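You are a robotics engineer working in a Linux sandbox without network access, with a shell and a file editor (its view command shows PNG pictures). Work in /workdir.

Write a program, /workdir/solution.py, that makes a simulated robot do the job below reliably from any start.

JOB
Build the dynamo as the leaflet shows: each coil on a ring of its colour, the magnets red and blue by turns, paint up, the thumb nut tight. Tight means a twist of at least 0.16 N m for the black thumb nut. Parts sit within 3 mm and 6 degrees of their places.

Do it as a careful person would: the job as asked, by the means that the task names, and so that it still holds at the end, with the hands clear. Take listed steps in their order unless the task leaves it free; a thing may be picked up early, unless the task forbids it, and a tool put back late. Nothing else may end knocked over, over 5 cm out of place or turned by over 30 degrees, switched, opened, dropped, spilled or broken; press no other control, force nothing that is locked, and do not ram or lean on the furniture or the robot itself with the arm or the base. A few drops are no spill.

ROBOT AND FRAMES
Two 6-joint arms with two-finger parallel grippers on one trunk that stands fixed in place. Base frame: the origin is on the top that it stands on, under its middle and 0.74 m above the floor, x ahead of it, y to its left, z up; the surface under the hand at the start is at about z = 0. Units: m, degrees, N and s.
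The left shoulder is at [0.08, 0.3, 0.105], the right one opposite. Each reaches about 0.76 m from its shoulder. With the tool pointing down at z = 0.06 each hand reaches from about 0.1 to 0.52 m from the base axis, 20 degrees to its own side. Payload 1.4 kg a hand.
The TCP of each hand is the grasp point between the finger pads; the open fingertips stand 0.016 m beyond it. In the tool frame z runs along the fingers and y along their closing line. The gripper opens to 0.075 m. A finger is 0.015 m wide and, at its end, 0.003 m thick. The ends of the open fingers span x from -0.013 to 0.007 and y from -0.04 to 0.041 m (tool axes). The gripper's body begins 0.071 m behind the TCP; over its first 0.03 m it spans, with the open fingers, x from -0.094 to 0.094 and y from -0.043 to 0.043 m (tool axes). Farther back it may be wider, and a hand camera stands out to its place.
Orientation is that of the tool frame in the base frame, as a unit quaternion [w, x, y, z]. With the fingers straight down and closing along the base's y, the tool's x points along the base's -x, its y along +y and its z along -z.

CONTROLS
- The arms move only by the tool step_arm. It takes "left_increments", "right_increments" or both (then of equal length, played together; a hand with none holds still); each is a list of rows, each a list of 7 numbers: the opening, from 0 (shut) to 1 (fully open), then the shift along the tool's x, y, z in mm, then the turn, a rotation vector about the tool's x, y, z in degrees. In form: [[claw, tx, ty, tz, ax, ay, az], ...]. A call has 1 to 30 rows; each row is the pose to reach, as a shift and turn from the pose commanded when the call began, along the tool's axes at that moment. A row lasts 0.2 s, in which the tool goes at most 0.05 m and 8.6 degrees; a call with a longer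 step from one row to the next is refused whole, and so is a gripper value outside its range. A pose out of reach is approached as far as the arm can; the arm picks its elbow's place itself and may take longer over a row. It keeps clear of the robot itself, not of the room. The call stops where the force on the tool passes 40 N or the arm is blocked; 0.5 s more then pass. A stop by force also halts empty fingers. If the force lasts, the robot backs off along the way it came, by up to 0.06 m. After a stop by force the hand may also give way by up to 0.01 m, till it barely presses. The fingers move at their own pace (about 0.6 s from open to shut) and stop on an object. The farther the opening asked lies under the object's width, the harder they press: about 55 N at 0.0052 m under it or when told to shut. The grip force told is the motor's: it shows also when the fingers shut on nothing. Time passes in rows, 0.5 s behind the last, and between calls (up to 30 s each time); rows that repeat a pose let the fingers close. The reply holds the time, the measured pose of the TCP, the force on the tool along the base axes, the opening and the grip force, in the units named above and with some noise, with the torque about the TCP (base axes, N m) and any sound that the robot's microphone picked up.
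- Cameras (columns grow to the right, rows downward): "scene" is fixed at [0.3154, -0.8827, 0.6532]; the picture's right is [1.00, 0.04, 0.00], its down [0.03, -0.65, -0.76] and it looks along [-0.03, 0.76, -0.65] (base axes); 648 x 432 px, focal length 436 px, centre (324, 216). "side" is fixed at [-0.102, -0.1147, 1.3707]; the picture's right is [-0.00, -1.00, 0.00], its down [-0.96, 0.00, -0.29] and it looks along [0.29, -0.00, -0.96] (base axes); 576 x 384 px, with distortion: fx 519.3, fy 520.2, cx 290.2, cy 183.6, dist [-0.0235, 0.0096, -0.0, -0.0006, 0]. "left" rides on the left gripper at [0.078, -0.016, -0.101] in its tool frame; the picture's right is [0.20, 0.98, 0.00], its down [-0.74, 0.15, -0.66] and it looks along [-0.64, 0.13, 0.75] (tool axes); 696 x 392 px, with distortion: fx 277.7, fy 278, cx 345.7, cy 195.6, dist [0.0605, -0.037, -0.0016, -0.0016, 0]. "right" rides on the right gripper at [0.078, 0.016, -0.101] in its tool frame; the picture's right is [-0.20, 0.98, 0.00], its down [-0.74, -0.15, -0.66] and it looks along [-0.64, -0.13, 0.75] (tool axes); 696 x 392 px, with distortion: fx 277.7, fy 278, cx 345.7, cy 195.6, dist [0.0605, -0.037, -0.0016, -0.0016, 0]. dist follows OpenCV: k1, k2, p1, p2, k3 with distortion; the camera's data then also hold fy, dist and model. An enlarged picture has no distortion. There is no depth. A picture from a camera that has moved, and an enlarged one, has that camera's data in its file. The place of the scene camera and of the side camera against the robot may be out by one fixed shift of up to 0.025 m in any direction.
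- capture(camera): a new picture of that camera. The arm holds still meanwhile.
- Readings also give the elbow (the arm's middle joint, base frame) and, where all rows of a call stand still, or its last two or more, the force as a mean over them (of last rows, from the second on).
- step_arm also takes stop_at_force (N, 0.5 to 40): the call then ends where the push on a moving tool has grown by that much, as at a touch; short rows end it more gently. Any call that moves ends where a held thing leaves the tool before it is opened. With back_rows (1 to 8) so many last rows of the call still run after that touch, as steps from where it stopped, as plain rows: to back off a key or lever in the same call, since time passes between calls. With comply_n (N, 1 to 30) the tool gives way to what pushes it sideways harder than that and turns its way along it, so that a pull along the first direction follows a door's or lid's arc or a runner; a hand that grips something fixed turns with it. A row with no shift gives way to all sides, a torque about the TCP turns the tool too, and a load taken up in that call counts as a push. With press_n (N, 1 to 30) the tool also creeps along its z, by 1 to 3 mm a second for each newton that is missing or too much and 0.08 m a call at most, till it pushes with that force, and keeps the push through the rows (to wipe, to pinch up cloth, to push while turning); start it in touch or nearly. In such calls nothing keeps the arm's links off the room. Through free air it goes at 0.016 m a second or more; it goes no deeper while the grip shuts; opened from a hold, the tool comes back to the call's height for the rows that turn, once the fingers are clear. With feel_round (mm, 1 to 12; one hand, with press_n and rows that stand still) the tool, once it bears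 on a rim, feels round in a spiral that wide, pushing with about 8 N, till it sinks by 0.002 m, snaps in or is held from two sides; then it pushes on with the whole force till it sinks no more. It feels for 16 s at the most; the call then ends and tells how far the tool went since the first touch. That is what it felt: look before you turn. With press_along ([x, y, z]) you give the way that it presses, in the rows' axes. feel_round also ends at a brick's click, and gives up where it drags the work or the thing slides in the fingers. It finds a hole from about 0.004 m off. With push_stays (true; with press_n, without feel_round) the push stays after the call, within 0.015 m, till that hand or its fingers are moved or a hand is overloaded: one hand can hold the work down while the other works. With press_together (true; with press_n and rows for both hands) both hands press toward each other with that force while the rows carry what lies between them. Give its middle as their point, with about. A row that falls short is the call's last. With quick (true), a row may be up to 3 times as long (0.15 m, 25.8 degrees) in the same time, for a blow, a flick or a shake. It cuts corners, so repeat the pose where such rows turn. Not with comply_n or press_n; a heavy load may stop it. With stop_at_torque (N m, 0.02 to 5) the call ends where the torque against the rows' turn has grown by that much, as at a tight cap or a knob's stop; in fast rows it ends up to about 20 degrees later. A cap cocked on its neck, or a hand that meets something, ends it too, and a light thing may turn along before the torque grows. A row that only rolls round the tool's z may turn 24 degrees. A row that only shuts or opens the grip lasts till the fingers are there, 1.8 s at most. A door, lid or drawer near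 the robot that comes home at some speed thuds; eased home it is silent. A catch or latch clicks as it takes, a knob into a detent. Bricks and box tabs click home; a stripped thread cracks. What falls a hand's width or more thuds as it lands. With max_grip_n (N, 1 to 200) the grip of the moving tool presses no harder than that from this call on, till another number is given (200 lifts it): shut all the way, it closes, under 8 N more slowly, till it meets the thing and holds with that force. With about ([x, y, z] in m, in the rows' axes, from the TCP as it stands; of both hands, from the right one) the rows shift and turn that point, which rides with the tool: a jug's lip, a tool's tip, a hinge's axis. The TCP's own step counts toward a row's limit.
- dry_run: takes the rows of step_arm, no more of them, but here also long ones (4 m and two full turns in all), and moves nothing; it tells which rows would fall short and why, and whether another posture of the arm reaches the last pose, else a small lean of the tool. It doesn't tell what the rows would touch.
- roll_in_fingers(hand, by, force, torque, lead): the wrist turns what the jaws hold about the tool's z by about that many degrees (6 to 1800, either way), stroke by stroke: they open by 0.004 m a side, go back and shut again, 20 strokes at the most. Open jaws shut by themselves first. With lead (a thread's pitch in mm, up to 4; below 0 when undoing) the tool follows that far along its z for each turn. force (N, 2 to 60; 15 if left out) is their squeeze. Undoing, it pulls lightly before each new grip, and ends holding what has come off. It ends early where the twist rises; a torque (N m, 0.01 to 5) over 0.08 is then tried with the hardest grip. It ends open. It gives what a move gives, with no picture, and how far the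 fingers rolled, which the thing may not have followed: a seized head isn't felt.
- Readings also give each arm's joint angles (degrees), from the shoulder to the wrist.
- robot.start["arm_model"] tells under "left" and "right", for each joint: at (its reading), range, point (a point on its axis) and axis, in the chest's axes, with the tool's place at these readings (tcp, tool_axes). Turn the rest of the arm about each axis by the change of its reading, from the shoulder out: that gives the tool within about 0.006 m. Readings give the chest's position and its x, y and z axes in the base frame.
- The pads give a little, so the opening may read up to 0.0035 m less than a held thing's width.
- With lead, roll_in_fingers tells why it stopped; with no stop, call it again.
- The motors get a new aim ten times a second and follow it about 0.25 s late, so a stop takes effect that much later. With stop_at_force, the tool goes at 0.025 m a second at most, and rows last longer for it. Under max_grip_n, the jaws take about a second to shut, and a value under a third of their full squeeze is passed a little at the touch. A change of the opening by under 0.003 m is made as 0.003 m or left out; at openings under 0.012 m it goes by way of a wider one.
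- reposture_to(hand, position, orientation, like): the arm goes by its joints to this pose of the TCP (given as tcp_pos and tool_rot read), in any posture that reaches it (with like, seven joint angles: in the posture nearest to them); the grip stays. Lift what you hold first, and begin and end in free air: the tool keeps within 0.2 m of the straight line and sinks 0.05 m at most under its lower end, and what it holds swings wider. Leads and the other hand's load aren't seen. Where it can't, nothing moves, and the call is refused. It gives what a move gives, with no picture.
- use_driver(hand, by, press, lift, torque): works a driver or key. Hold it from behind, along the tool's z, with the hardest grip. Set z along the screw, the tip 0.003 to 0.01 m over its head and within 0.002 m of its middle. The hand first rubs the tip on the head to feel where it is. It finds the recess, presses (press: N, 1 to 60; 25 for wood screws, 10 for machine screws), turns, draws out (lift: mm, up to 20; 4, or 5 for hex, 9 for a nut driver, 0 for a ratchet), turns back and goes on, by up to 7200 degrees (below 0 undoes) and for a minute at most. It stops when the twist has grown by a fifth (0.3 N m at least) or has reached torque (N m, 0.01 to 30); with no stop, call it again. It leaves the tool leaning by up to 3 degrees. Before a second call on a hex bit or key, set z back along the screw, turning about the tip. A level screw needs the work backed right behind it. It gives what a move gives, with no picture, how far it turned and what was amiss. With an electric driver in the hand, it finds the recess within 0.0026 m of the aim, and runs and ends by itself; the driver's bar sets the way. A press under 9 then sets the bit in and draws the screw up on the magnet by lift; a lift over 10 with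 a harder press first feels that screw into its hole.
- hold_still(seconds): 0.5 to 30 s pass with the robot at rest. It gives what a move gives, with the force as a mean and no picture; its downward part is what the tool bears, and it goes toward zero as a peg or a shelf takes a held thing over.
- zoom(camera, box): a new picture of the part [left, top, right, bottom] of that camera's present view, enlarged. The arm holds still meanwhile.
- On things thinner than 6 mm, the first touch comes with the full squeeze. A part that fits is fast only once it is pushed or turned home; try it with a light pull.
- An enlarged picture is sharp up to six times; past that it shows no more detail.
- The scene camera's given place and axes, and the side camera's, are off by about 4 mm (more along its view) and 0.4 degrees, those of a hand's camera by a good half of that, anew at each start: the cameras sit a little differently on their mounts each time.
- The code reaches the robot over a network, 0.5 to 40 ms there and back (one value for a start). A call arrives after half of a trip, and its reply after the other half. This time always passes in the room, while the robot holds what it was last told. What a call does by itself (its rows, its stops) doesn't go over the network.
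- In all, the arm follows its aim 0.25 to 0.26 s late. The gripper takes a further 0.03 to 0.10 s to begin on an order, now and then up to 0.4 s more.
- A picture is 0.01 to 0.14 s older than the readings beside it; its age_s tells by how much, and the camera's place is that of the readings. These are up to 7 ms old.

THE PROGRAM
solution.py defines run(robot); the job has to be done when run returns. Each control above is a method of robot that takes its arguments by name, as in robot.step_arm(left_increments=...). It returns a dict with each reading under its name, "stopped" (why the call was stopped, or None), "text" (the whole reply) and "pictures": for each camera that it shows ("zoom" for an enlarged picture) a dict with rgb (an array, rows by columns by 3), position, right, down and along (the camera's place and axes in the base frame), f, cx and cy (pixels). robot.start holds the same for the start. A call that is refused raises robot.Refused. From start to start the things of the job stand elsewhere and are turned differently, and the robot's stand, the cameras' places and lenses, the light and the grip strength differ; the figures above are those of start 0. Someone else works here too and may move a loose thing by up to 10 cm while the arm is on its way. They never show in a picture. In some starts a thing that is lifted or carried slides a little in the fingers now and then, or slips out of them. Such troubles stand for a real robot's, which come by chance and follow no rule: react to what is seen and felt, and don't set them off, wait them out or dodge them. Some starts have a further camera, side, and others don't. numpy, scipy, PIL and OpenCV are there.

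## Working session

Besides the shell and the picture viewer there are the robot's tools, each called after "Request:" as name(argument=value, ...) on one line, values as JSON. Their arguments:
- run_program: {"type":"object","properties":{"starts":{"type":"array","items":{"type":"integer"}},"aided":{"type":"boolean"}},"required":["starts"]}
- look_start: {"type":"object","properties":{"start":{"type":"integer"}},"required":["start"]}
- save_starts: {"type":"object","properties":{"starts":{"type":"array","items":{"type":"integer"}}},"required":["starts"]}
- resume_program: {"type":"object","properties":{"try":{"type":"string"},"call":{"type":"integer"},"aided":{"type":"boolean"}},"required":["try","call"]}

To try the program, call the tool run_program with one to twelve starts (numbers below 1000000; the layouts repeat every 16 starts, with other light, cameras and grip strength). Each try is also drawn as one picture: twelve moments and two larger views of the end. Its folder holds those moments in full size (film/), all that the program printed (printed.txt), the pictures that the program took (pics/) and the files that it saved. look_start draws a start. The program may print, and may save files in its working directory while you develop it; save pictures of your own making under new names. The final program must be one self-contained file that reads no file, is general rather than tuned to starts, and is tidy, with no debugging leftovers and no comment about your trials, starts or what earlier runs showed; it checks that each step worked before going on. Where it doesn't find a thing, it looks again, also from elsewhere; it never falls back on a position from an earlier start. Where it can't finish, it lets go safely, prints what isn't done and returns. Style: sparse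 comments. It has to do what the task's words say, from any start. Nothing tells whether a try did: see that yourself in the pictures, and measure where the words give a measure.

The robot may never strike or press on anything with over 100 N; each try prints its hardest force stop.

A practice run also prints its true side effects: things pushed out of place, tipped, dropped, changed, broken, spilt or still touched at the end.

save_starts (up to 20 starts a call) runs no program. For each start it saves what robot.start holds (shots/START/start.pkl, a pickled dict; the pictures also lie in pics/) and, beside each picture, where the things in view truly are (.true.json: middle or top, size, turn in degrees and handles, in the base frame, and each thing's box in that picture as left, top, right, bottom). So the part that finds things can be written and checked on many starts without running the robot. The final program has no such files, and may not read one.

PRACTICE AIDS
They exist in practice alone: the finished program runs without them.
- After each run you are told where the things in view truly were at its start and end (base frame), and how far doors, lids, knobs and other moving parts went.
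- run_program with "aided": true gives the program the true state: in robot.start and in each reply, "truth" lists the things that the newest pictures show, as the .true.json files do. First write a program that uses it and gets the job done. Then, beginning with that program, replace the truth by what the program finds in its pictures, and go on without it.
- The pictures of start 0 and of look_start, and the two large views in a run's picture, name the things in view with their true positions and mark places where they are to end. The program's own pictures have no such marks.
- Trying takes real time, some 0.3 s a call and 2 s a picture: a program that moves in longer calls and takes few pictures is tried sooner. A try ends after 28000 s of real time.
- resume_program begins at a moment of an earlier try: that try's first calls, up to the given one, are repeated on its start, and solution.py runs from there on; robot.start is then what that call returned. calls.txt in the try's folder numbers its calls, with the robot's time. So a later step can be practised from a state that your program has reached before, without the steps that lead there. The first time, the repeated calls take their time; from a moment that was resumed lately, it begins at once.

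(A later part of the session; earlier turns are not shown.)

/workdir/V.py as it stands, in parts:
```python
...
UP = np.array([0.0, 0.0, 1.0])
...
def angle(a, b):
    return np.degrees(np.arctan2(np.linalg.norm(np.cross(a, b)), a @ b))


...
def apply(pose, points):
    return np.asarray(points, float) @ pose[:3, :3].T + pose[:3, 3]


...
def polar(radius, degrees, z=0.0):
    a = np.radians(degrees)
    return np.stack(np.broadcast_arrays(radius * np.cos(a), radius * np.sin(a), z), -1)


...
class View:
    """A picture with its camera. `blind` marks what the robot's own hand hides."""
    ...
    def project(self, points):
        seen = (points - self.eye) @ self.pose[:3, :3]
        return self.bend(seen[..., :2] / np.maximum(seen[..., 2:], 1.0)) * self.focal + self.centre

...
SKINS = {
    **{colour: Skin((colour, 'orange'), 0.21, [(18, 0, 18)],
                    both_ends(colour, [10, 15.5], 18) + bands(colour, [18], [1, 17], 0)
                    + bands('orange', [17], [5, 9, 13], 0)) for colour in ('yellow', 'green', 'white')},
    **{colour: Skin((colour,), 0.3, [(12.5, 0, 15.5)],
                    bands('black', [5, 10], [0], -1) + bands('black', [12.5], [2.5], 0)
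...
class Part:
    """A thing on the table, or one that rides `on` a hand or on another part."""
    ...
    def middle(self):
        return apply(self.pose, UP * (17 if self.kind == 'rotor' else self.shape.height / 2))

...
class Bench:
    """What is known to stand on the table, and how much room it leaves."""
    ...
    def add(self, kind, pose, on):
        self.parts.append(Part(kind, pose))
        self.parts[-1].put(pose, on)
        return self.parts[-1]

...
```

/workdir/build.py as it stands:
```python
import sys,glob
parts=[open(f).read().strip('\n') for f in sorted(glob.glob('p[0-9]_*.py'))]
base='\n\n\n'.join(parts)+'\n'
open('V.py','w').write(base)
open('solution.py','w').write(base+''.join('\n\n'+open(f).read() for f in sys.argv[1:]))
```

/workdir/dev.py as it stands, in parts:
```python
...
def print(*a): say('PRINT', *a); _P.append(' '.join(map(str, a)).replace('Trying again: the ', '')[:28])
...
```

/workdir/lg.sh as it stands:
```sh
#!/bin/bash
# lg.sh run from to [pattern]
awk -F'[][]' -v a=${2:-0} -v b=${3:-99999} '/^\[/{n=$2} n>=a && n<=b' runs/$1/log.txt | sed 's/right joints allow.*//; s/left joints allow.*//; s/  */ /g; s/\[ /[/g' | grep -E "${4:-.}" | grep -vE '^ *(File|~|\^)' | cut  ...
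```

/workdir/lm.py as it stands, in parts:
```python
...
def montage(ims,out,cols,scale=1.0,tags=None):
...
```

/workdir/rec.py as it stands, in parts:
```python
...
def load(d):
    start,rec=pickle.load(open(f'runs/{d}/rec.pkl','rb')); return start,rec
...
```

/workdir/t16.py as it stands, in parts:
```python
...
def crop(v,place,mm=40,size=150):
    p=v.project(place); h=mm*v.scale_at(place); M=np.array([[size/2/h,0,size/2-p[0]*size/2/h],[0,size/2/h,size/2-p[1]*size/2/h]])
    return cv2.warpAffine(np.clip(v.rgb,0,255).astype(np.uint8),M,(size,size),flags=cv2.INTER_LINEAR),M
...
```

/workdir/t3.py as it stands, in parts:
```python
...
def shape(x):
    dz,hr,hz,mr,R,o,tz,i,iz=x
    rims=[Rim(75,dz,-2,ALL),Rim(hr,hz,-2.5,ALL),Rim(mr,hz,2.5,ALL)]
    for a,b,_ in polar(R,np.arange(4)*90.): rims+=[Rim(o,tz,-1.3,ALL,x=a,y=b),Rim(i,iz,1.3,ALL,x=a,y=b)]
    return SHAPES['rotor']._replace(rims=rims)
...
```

Request:
run_program(starts=[12,4,2,1,8,10], aided=true)

```text
start 12: the program ran to its end; ended at 278 s after 827 calls; force stops 0; side effects: none; picture: runs/021_start12/film.png
truly, at the start (base frame, m): yellow coil middle [0.43, 0.087, 0.009], turned -97.0 degrees; green coil middle [0.178, -0.05, 0.009], turned -170.0 degrees; white coil middle [0.35, 0.033, 0.009], turned 155.0 degrees; yellow coil middle [0.142, 0.187, 0.009], turned 112.0 degrees; green coil middle [0.425, 0.019, 0.009], turned 141.0 degrees; white coil middle [0.188, 0.026, 0.009], turned -129.0 degrees; brass shaft sleeve middle [0.38, 0.16, 0.012], turned -32.0 degrees; rotor bearing middle [0.446, -0.102, 0.005], turned 62.0 degrees; magnet rotor middle [0.385, -0.33, 0.013], turned -88.0 degrees; rotor bearing middle [0.371, 0.096, 0.005], turned -174.0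 degrees; red rotor magnet middle [0.223, -0.228, 0.008], turned -135.0 degrees; blue rotor magnet middle [0.154, -0.238, 0.008], turned -178.0 degrees; red rotor magnet middle [0.268, -0.342, 0.008], turned -90.0 degrees; blue rotor magnet middle [0.194, -0.354, 0.008], turned -171.0 degrees; black thumb nut middle [0.508, -0.483, 0.008], turned -2.0 degrees; stator plate middle [0.303, -0.11, 0.037], turned -90.0 degrees
truly, at the end (base frame, m): yellow coil middle [0.43, 0.087, 0.009], turned -97.0 degrees; green coil middle [0.178, -0.05, 0.009], turned -170.0 degrees; white coil middle [0.35, 0.033, 0.009], turned 155.0 degrees; yellow coil middle [0.142, 0.187, 0.009], turned 112.0 degrees; green coil middle [0.425, 0.019, 0.009], turned 141.0 degrees; white coil middle [0.188, 0.026, 0.009], turned -129.0 degrees; brass shaft sleeve middle [0.38, 0.16, 0.012], turned -32.0 degrees; rotor bearing middle [0.446, -0.102, 0.005], turned 62.0 degrees; magnet rotor middle [0.385, -0.33, 0.013], turned -88.0 degrees; rotor bearing middle [0.371, 0.096, 0.005], turned -174.0 degrees; red rotor magnet middle [0.223, -0.228, 0.008], turned -135.0 degrees; blue rotor magnet middle [0.154, -0.238, 0.008], turned -178.0 degrees; red rotor magnet middle [0.268, -0.342, 0.008], turned -90.0 degrees; blue rotor magnet middle [0.194, -0.354, 0.008], turned -171.0 degrees; black thumb nut middle [0.508, -0.483, 0.008], turned -2.0 degrees; stator plate middle [0.303, -0.11, 0.037], turned -90.0 degrees
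The dynamo is built.

start 4: the program ran to its end; ended at 180 s after 265 calls; force stops 0; side effects: none; picture: runs/021_start4/film.png
truly, at the start (base frame, m): yellow coil middle [0.319, 0.317, 0.009], turned -89.0 degrees; green coil middle [0.174, 0.134, 0.009], turned -94.0 degrees; white coil middle [0.448, 0.179, 0.009], turned 55.0 degrees; yellow coil middle [0.222, 0.365, 0.009], turned 63.0 degrees; green coil middle [0.403, 0.378, 0.009], turned -98.0 degrees; white coil middle [0.24, 0.268, 0.009], turned 51.0 degrees; brass shaft sleeve middle [0.142, 0.397, 0.012], turned -95.0 degrees; rotor bearing middle [0.58, 0.365, 0.005], turned 88.0 degrees; magnet rotor middle [0.392, -0.103, 0.013], turned -97.0 degrees; rotor bearing middle [0.444, 0.035, 0.005], turned -175.0 degrees; red rotor magnet middle [0.134, 0.008, 0.008], turned -71.0 degrees; blue rotor magnet middle [0.275, -0.159, 0.008], turned -19.0 degrees; red rotor magnet middle [0.194, -0.091, 0.008], turned -16.0 degrees; blue rotor magnet middle [0.238, -0.258, 0.008], turned 150.0 degrees; black thumb nut middle [0.31, -0.351, 0.008], turned 8.0 degrees; stator plate middle [0.303, 0.09, 0.037], turned -90.0 degrees
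truly, at the end (base frame, m): yellow coil middle [0.319, 0.317, 0.009], turned -89.0 degrees; green coil middle [0.174, 0.134, 0.009], turned -94.0 degrees; white coil middle [0.448, 0.179, 0.009], turned 55.0 degrees; yellow coil middle [0.222, 0.365, 0.009], turned 63.0 degrees; green coil middle [0.403, 0.378, 0.009], turned -98.0 degrees; white coil middle [0.24, 0.268, 0.009], turned 51.0 degrees; brass shaft sleeve middle [0.142, 0.397, 0.012], turned -95.0 degrees; rotor bearing middle [0.58, 0.365, 0.005], turned 88.0 degrees; magnet rotor middle [0.392, -0.103, 0.013], turned -97.0 degrees; rotor bearing middle [0.444, 0.035, 0.005], turned -175.0 degrees; red rotor magnet middle [0.134, 0.008, 0.008], turned -71.0 degrees; blue rotor magnet middle [0.275, -0.159, 0.008], turned -19.0 degrees; red rotor magnet middle [0.194, -0.091, 0.008], turned -16.0 degrees; blue rotor magnet middle [0.238, -0.258, 0.008], turned 150.0 degrees; black thumb nut middle [0.31, -0.351, 0.008], turned 8.0 degrees; stator plate middle [0.303, 0.09, 0.037], turned -90.0 degrees
The dynamo is built.

start 2: the program ran to its end; ended at 197 s after 323 calls; force stops 0; side effects: none; picture: runs/021_start2/film.png
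truly, at the start (base frame, m): yellow coil middle [0.306, 0.261, 0.009], turned -94.0 degrees; green coil middle [0.128, 0.127, 0.009], turned -74.0 degrees; white coil middle [0.344, 0.176, 0.009], turned -111.0 degrees; yellow coil middle [0.33, 0.395, 0.009], turned 99.0 degrees; green coil middle [0.208, 0.392, 0.009], turned -68.0 degrees; white coil middle [0.199, 0.251, 0.009], turned 13.0 degrees; brass shaft sleeve middle [0.285, 0.199, 0.012], turned 160.0 degrees; rotor bearing middle [0.418, 0.202, 0.005], turned 69.0 degrees; magnet rotor middle [0.357, -0.144, 0.013], turned -172.0 degrees; rotor bearing middle [0.428, 0.325, 0.005], turned -172.0 degrees; red rotor magnet middle [0.077, 0.018, 0.008], turned -24.0 degrees; blue rotor magnet middle [0.039, -0.154, 0.008], turned 140.0 degrees; red rotor magnet middle [0.141, -0.165, 0.008], turned 174.0 degrees; blue rotor magnet middle [0.224, -0.232, 0.008], turned -154.0 degrees; black thumb nut middle [0.364, -0.319, 0.008], turned 155.0 degrees; dynamo leaflet middle [0.566, 0.132, 0.133], turned -90.0 degrees
truly, at the end (base frame, m): yellow coil middle [0.306, 0.261, 0.009], turned -94.0 degrees; green coil middle [0.128, 0.127, 0.009], turned -74.0 degrees; white coil middle [0.344, 0.176, 0.009], turned -111.0 degrees; yellow coil middle [0.33, 0.395, 0.009], turned 99.0 degrees; green coil middle [0.208, 0.392, 0.009], turned -68.0 degrees; white coil middle [0.199, 0.251, 0.009], turned 13.0 degrees; brass shaft sleeve middle [0.285, 0.199, 0.012], turned 160.0 degrees; rotor bearing middle [0.418, 0.202, 0.005], turned 69.0 degrees; magnet rotor middle [0.357, -0.144, 0.013], turned -172.0 degrees; rotor bearing middle [0.428, 0.325, 0.005], turned -172.0 degrees; red rotor magnet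 middle [0.077, 0.018, 0.008], turned -24.0 degrees; blue rotor magnet middle [0.039, -0.154, 0.008], turned 140.0 degrees; red rotor magnet middle [0.141, -0.165, 0.008], turned 174.0 degrees; blue rotor magnet middle [0.224, -0.232, 0.008], turned -154.0 degrees; black thumb nut middle [0.364, -0.319, 0.008], turned 155.0 degrees; stator plate middle [0.253, 0.04, 0.037], turned -90.0 degrees
The dynamo is built.

start 1: the program ran to its end; ended at 170 s after 208 calls; force stops 0; side effects: none; picture: runs/021_start1/film.png
truly, at the start (base frame, m): yellow coil middle [0.415, 0.022, 0.009], turned 95.0 degrees; green coil middle [0.076, -0.08, 0.009], turned -87.0 degrees; yellow coil middle [0.307, 0.146, 0.009], turned 68.0 degrees; green coil middle [0.379, 0.158, 0.009], turned 134.0 degrees; white coil middle [0.157, -0.062, 0.009], turned 100.0 degrees; brass shaft sleeve middle [0.21, 0.005, 0.012], turned 74.0 degrees; rotor bearing middle [0.503, 0.092, 0.005], turned 106.0 degrees; magnet rotor middle [0.402, -0.419, 0.013], turned 22.0 degrees; rotor bearing middle [0.478, 0.022, 0.005], turned 3.0 degrees; red rotor magnet middle [0.179, -0.283, 0.008], turned -132.0 degrees; blue rotor magnet middle [0.152, -0.367, 0.008], turned -174.0 degrees; red rotor magnet middle [0.205, -0.432, 0.008], turned -122.0 degrees; blue rotor magnet middle [0.246, -0.517, 0.008], turned 40.0 degrees; black thumb nut middle [0.269, -0.449, 0.008], turned -79.0 degrees; stator plate middle [0.303, -0.21, 0.037], turned -90.0 degrees; dynamo leaflet middle [0.619, -0.154, 0.133], turned -91.0 degrees
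truly, at the end (base frame, m): yellow coil middle [0.415, 0.022, 0.009], turned 95.0 degrees; green coil middle [0.076, -0.08, 0.009], turned -87.0 degrees; white coil middle [0.286, -0.057, 0.009], turned 102.0 degrees; yellow coil middle [0.307, 0.146, 0.009], turned 68.0 degrees; green coil middle [0.379, 0.158, 0.009], turned 134.0 degrees; white coil middle [0.157, -0.062, 0.009], turned 100.0 degrees; brass shaft sleeve middle [0.21, 0.005, 0.012], turned 74.0 degrees; rotor bearing middle [0.503, 0.092, 0.005], turned 106.0 degrees; magnet rotor middle [0.402, -0.419, 0.013], turned 22.0 degrees; rotor bearing middle [0.478, 0.022, 0.005], turned 3.0 degrees; red rotor magnet middle [0.179, -0.283, 0.008], turned -132.0 degrees; blue rotor magnet middle [0.152, -0.367, 0.008], turned -174.0 degrees; red rotor magnet middle [0.205, -0.432, 0.008], turned -122.0 degrees; blue rotor magnet middle [0.246, -0.517, 0.008], turned 40.0 degrees; black thumb nut middle [0.269, -0.449, 0.008], turned -79.0 degrees; stator plate middle [0.303, -0.21, 0.037], turned -90.0 degrees
The dynamo is built.

start 8: the program ran to its end; ended at 201 s after 404 calls; force stops 0; side effects: none; picture: runs/021_start8/film.png
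truly, at the start (base frame, m): yellow coil middle [0.366, 0.239, 0.009], turned -44.0 degrees; green coil middle [0.284, 0.132, 0.009], turned -121.0 degrees; white coil middle [0.442, 0.048, 0.009], turned -144.0 degrees; yellow coil middle [0.189, 0.374, 0.009], turned 57.0 degrees; green coil middle [0.508, 0.189, 0.009], turned 82.0 degrees; white coil middle [0.157, 0.199, 0.009], turned -29.0 degrees; brass shaft sleeve middle [0.418, 0.315, 0.012], turned -7.0 degrees; rotor bearing middle [0.428, 0.377, 0.005], turned 38.0 degrees; magnet rotor middle [0.405, -0.231, 0.013], turned -97.0 degrees; rotor bearing middle [0.098, 0.047, 0.005], turned -139.0 degrees; red rotor magnet middle [0.138, -0.07, 0.008], turned -94.0 degrees; blue rotor magnet middle [0.051, -0.1, 0.008], turned -94.0 degrees; red rotor magnet middle [0.217, -0.135, 0.008], turned -146.0 degrees; blue rotor magnet middle [0.34, -0.412, 0.008], turned 66.0 degrees; black thumb nut middle [0.404, -0.381, 0.008], turned -77.0 degrees; dynamo leaflet middle [0.605, -0.077, 0.133], turned -90.0 degrees
truly, at the end (base frame, m): yellow coil middle [0.366, 0.239, 0.009], turned -44.0 degrees; green coil middle [0.284, 0.132, 0.009], turned -121.0 degrees; white coil middle [0.442, 0.048, 0.009], turned -144.0 degrees; yellow coil middle [0.189, 0.374, 0.009], turned 57.0 degrees; green coil middle [0.508, 0.189, 0.009], turned 82.0 degrees; white coil middle [0.157, 0.199, 0.009], turned -29.0 degrees; brass shaft sleeve middle [0.418, 0.315, 0.012], turned -7.0 degrees; rotor bearing middle [0.428, 0.377, 0.005], turned 38.0 degrees; magnet rotor middle [0.405, -0.231, 0.013], turned -97.0 degrees; rotor bearing middle [0.098, 0.047, 0.005], turned -139.0 degrees; red rotor magnet middle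 [0.138, -0.07, 0.008], turned -94.0 degrees; blue rotor magnet middle [0.051, -0.1, 0.008], turned -94.0 degrees; red rotor magnet middle [0.217, -0.135, 0.008], turned -146.0 degrees; blue rotor magnet middle [0.34, -0.412, 0.008], turned 66.0 degrees; black thumb nut middle [0.404, -0.381, 0.008], turned -77.0 degrees; stator plate middle [0.303, -0.01, 0.037], turned -90.0 degrees
The dynamo is built.

start 10: the program ran to its end; ended at 275 s after 963 calls; force stops 0; side effects: none; picture: runs/021_start10/film.png
truly, at the start (base frame, m): yellow coil middle [0.329, 0.288, 0.009], turned -11.0 degrees; green coil middle [0.115, 0.158, 0.009], turned -115.0 degrees; white coil middle [0.235, 0.126, 0.009], turned 14.0 degrees; yellow coil middle [0.277, 0.413, 0.009], turned -10.0 degrees; green coil middle [0.365, 0.226, 0.009], turned -141.0 degrees; white coil middle [0.319, 0.135, 0.009], turned -87.0 degrees; brass shaft sleeve middle [0.262, 0.352, 0.012], turned 108.0 degrees; rotor bearing middle [0.266, 0.207, 0.005], turned 118.0 degrees; magnet rotor middle [0.396, -0.22, 0.013], turned -87.0 degrees; rotor bearing middle [0.467, 0.257, 0.005], turned 167.0 degrees; red rotor magnet middle [0.157, -0.098, 0.008], turned -57.0 degrees; blue rotor magnet middle [0.049, -0.109, 0.008], turned -135.0 degrees; red rotor magnet middle [0.191, -0.173, 0.008], turned 80.0 degrees; blue rotor magnet middle [0.268, -0.378, 0.008], turned 130.0 degrees; black thumb nut middle [0.469, -0.387, 0.008], turned 123.0 degrees; stator plate middle [0.303, -0.01, 0.037], turned -90.0 degrees
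truly, at the end (base frame, m): yellow coil middle [0.329, 0.288, 0.009], turned -11.0 degrees; green coil middle [0.115, 0.158, 0.009], turned -115.0 degrees; white coil middle [0.235, 0.126, 0.009], turned 14.0 degrees; yellow coil middle [0.277, 0.413, 0.009], turned -10.0 degrees; green coil middle [0.365, 0.226, 0.009], turned -141.0 degrees; white coil middle [0.319, 0.135, 0.009], turned -87.0 degrees; brass shaft sleeve middle [0.262, 0.352, 0.012], turned 108.0 degrees; rotor bearing middle [0.266, 0.207, 0.005], turned 118.0 degrees; magnet rotor middle [0.396, -0.22, 0.013], turned -87.0 degrees; rotor bearing middle [0.467, 0.257, 0.005], turned 167.0 degrees; red rotor magnet middle [0.157, -0.098, 0.008], turned -57.0 degrees; blue rotor magnet middle [0.049, -0.109, 0.008], turned -135.0 degrees; red rotor magnet middle [0.191, -0.173, 0.008], turned 80.0 degrees; blue rotor magnet middle [0.268, -0.378, 0.008], turned 130.0 degrees; black thumb nut middle [0.469, -0.387, 0.008], turned 123.0 degrees; stator plate middle [0.303, -0.01, 0.037], turned -90.0 degrees
The dynamo is built.
```

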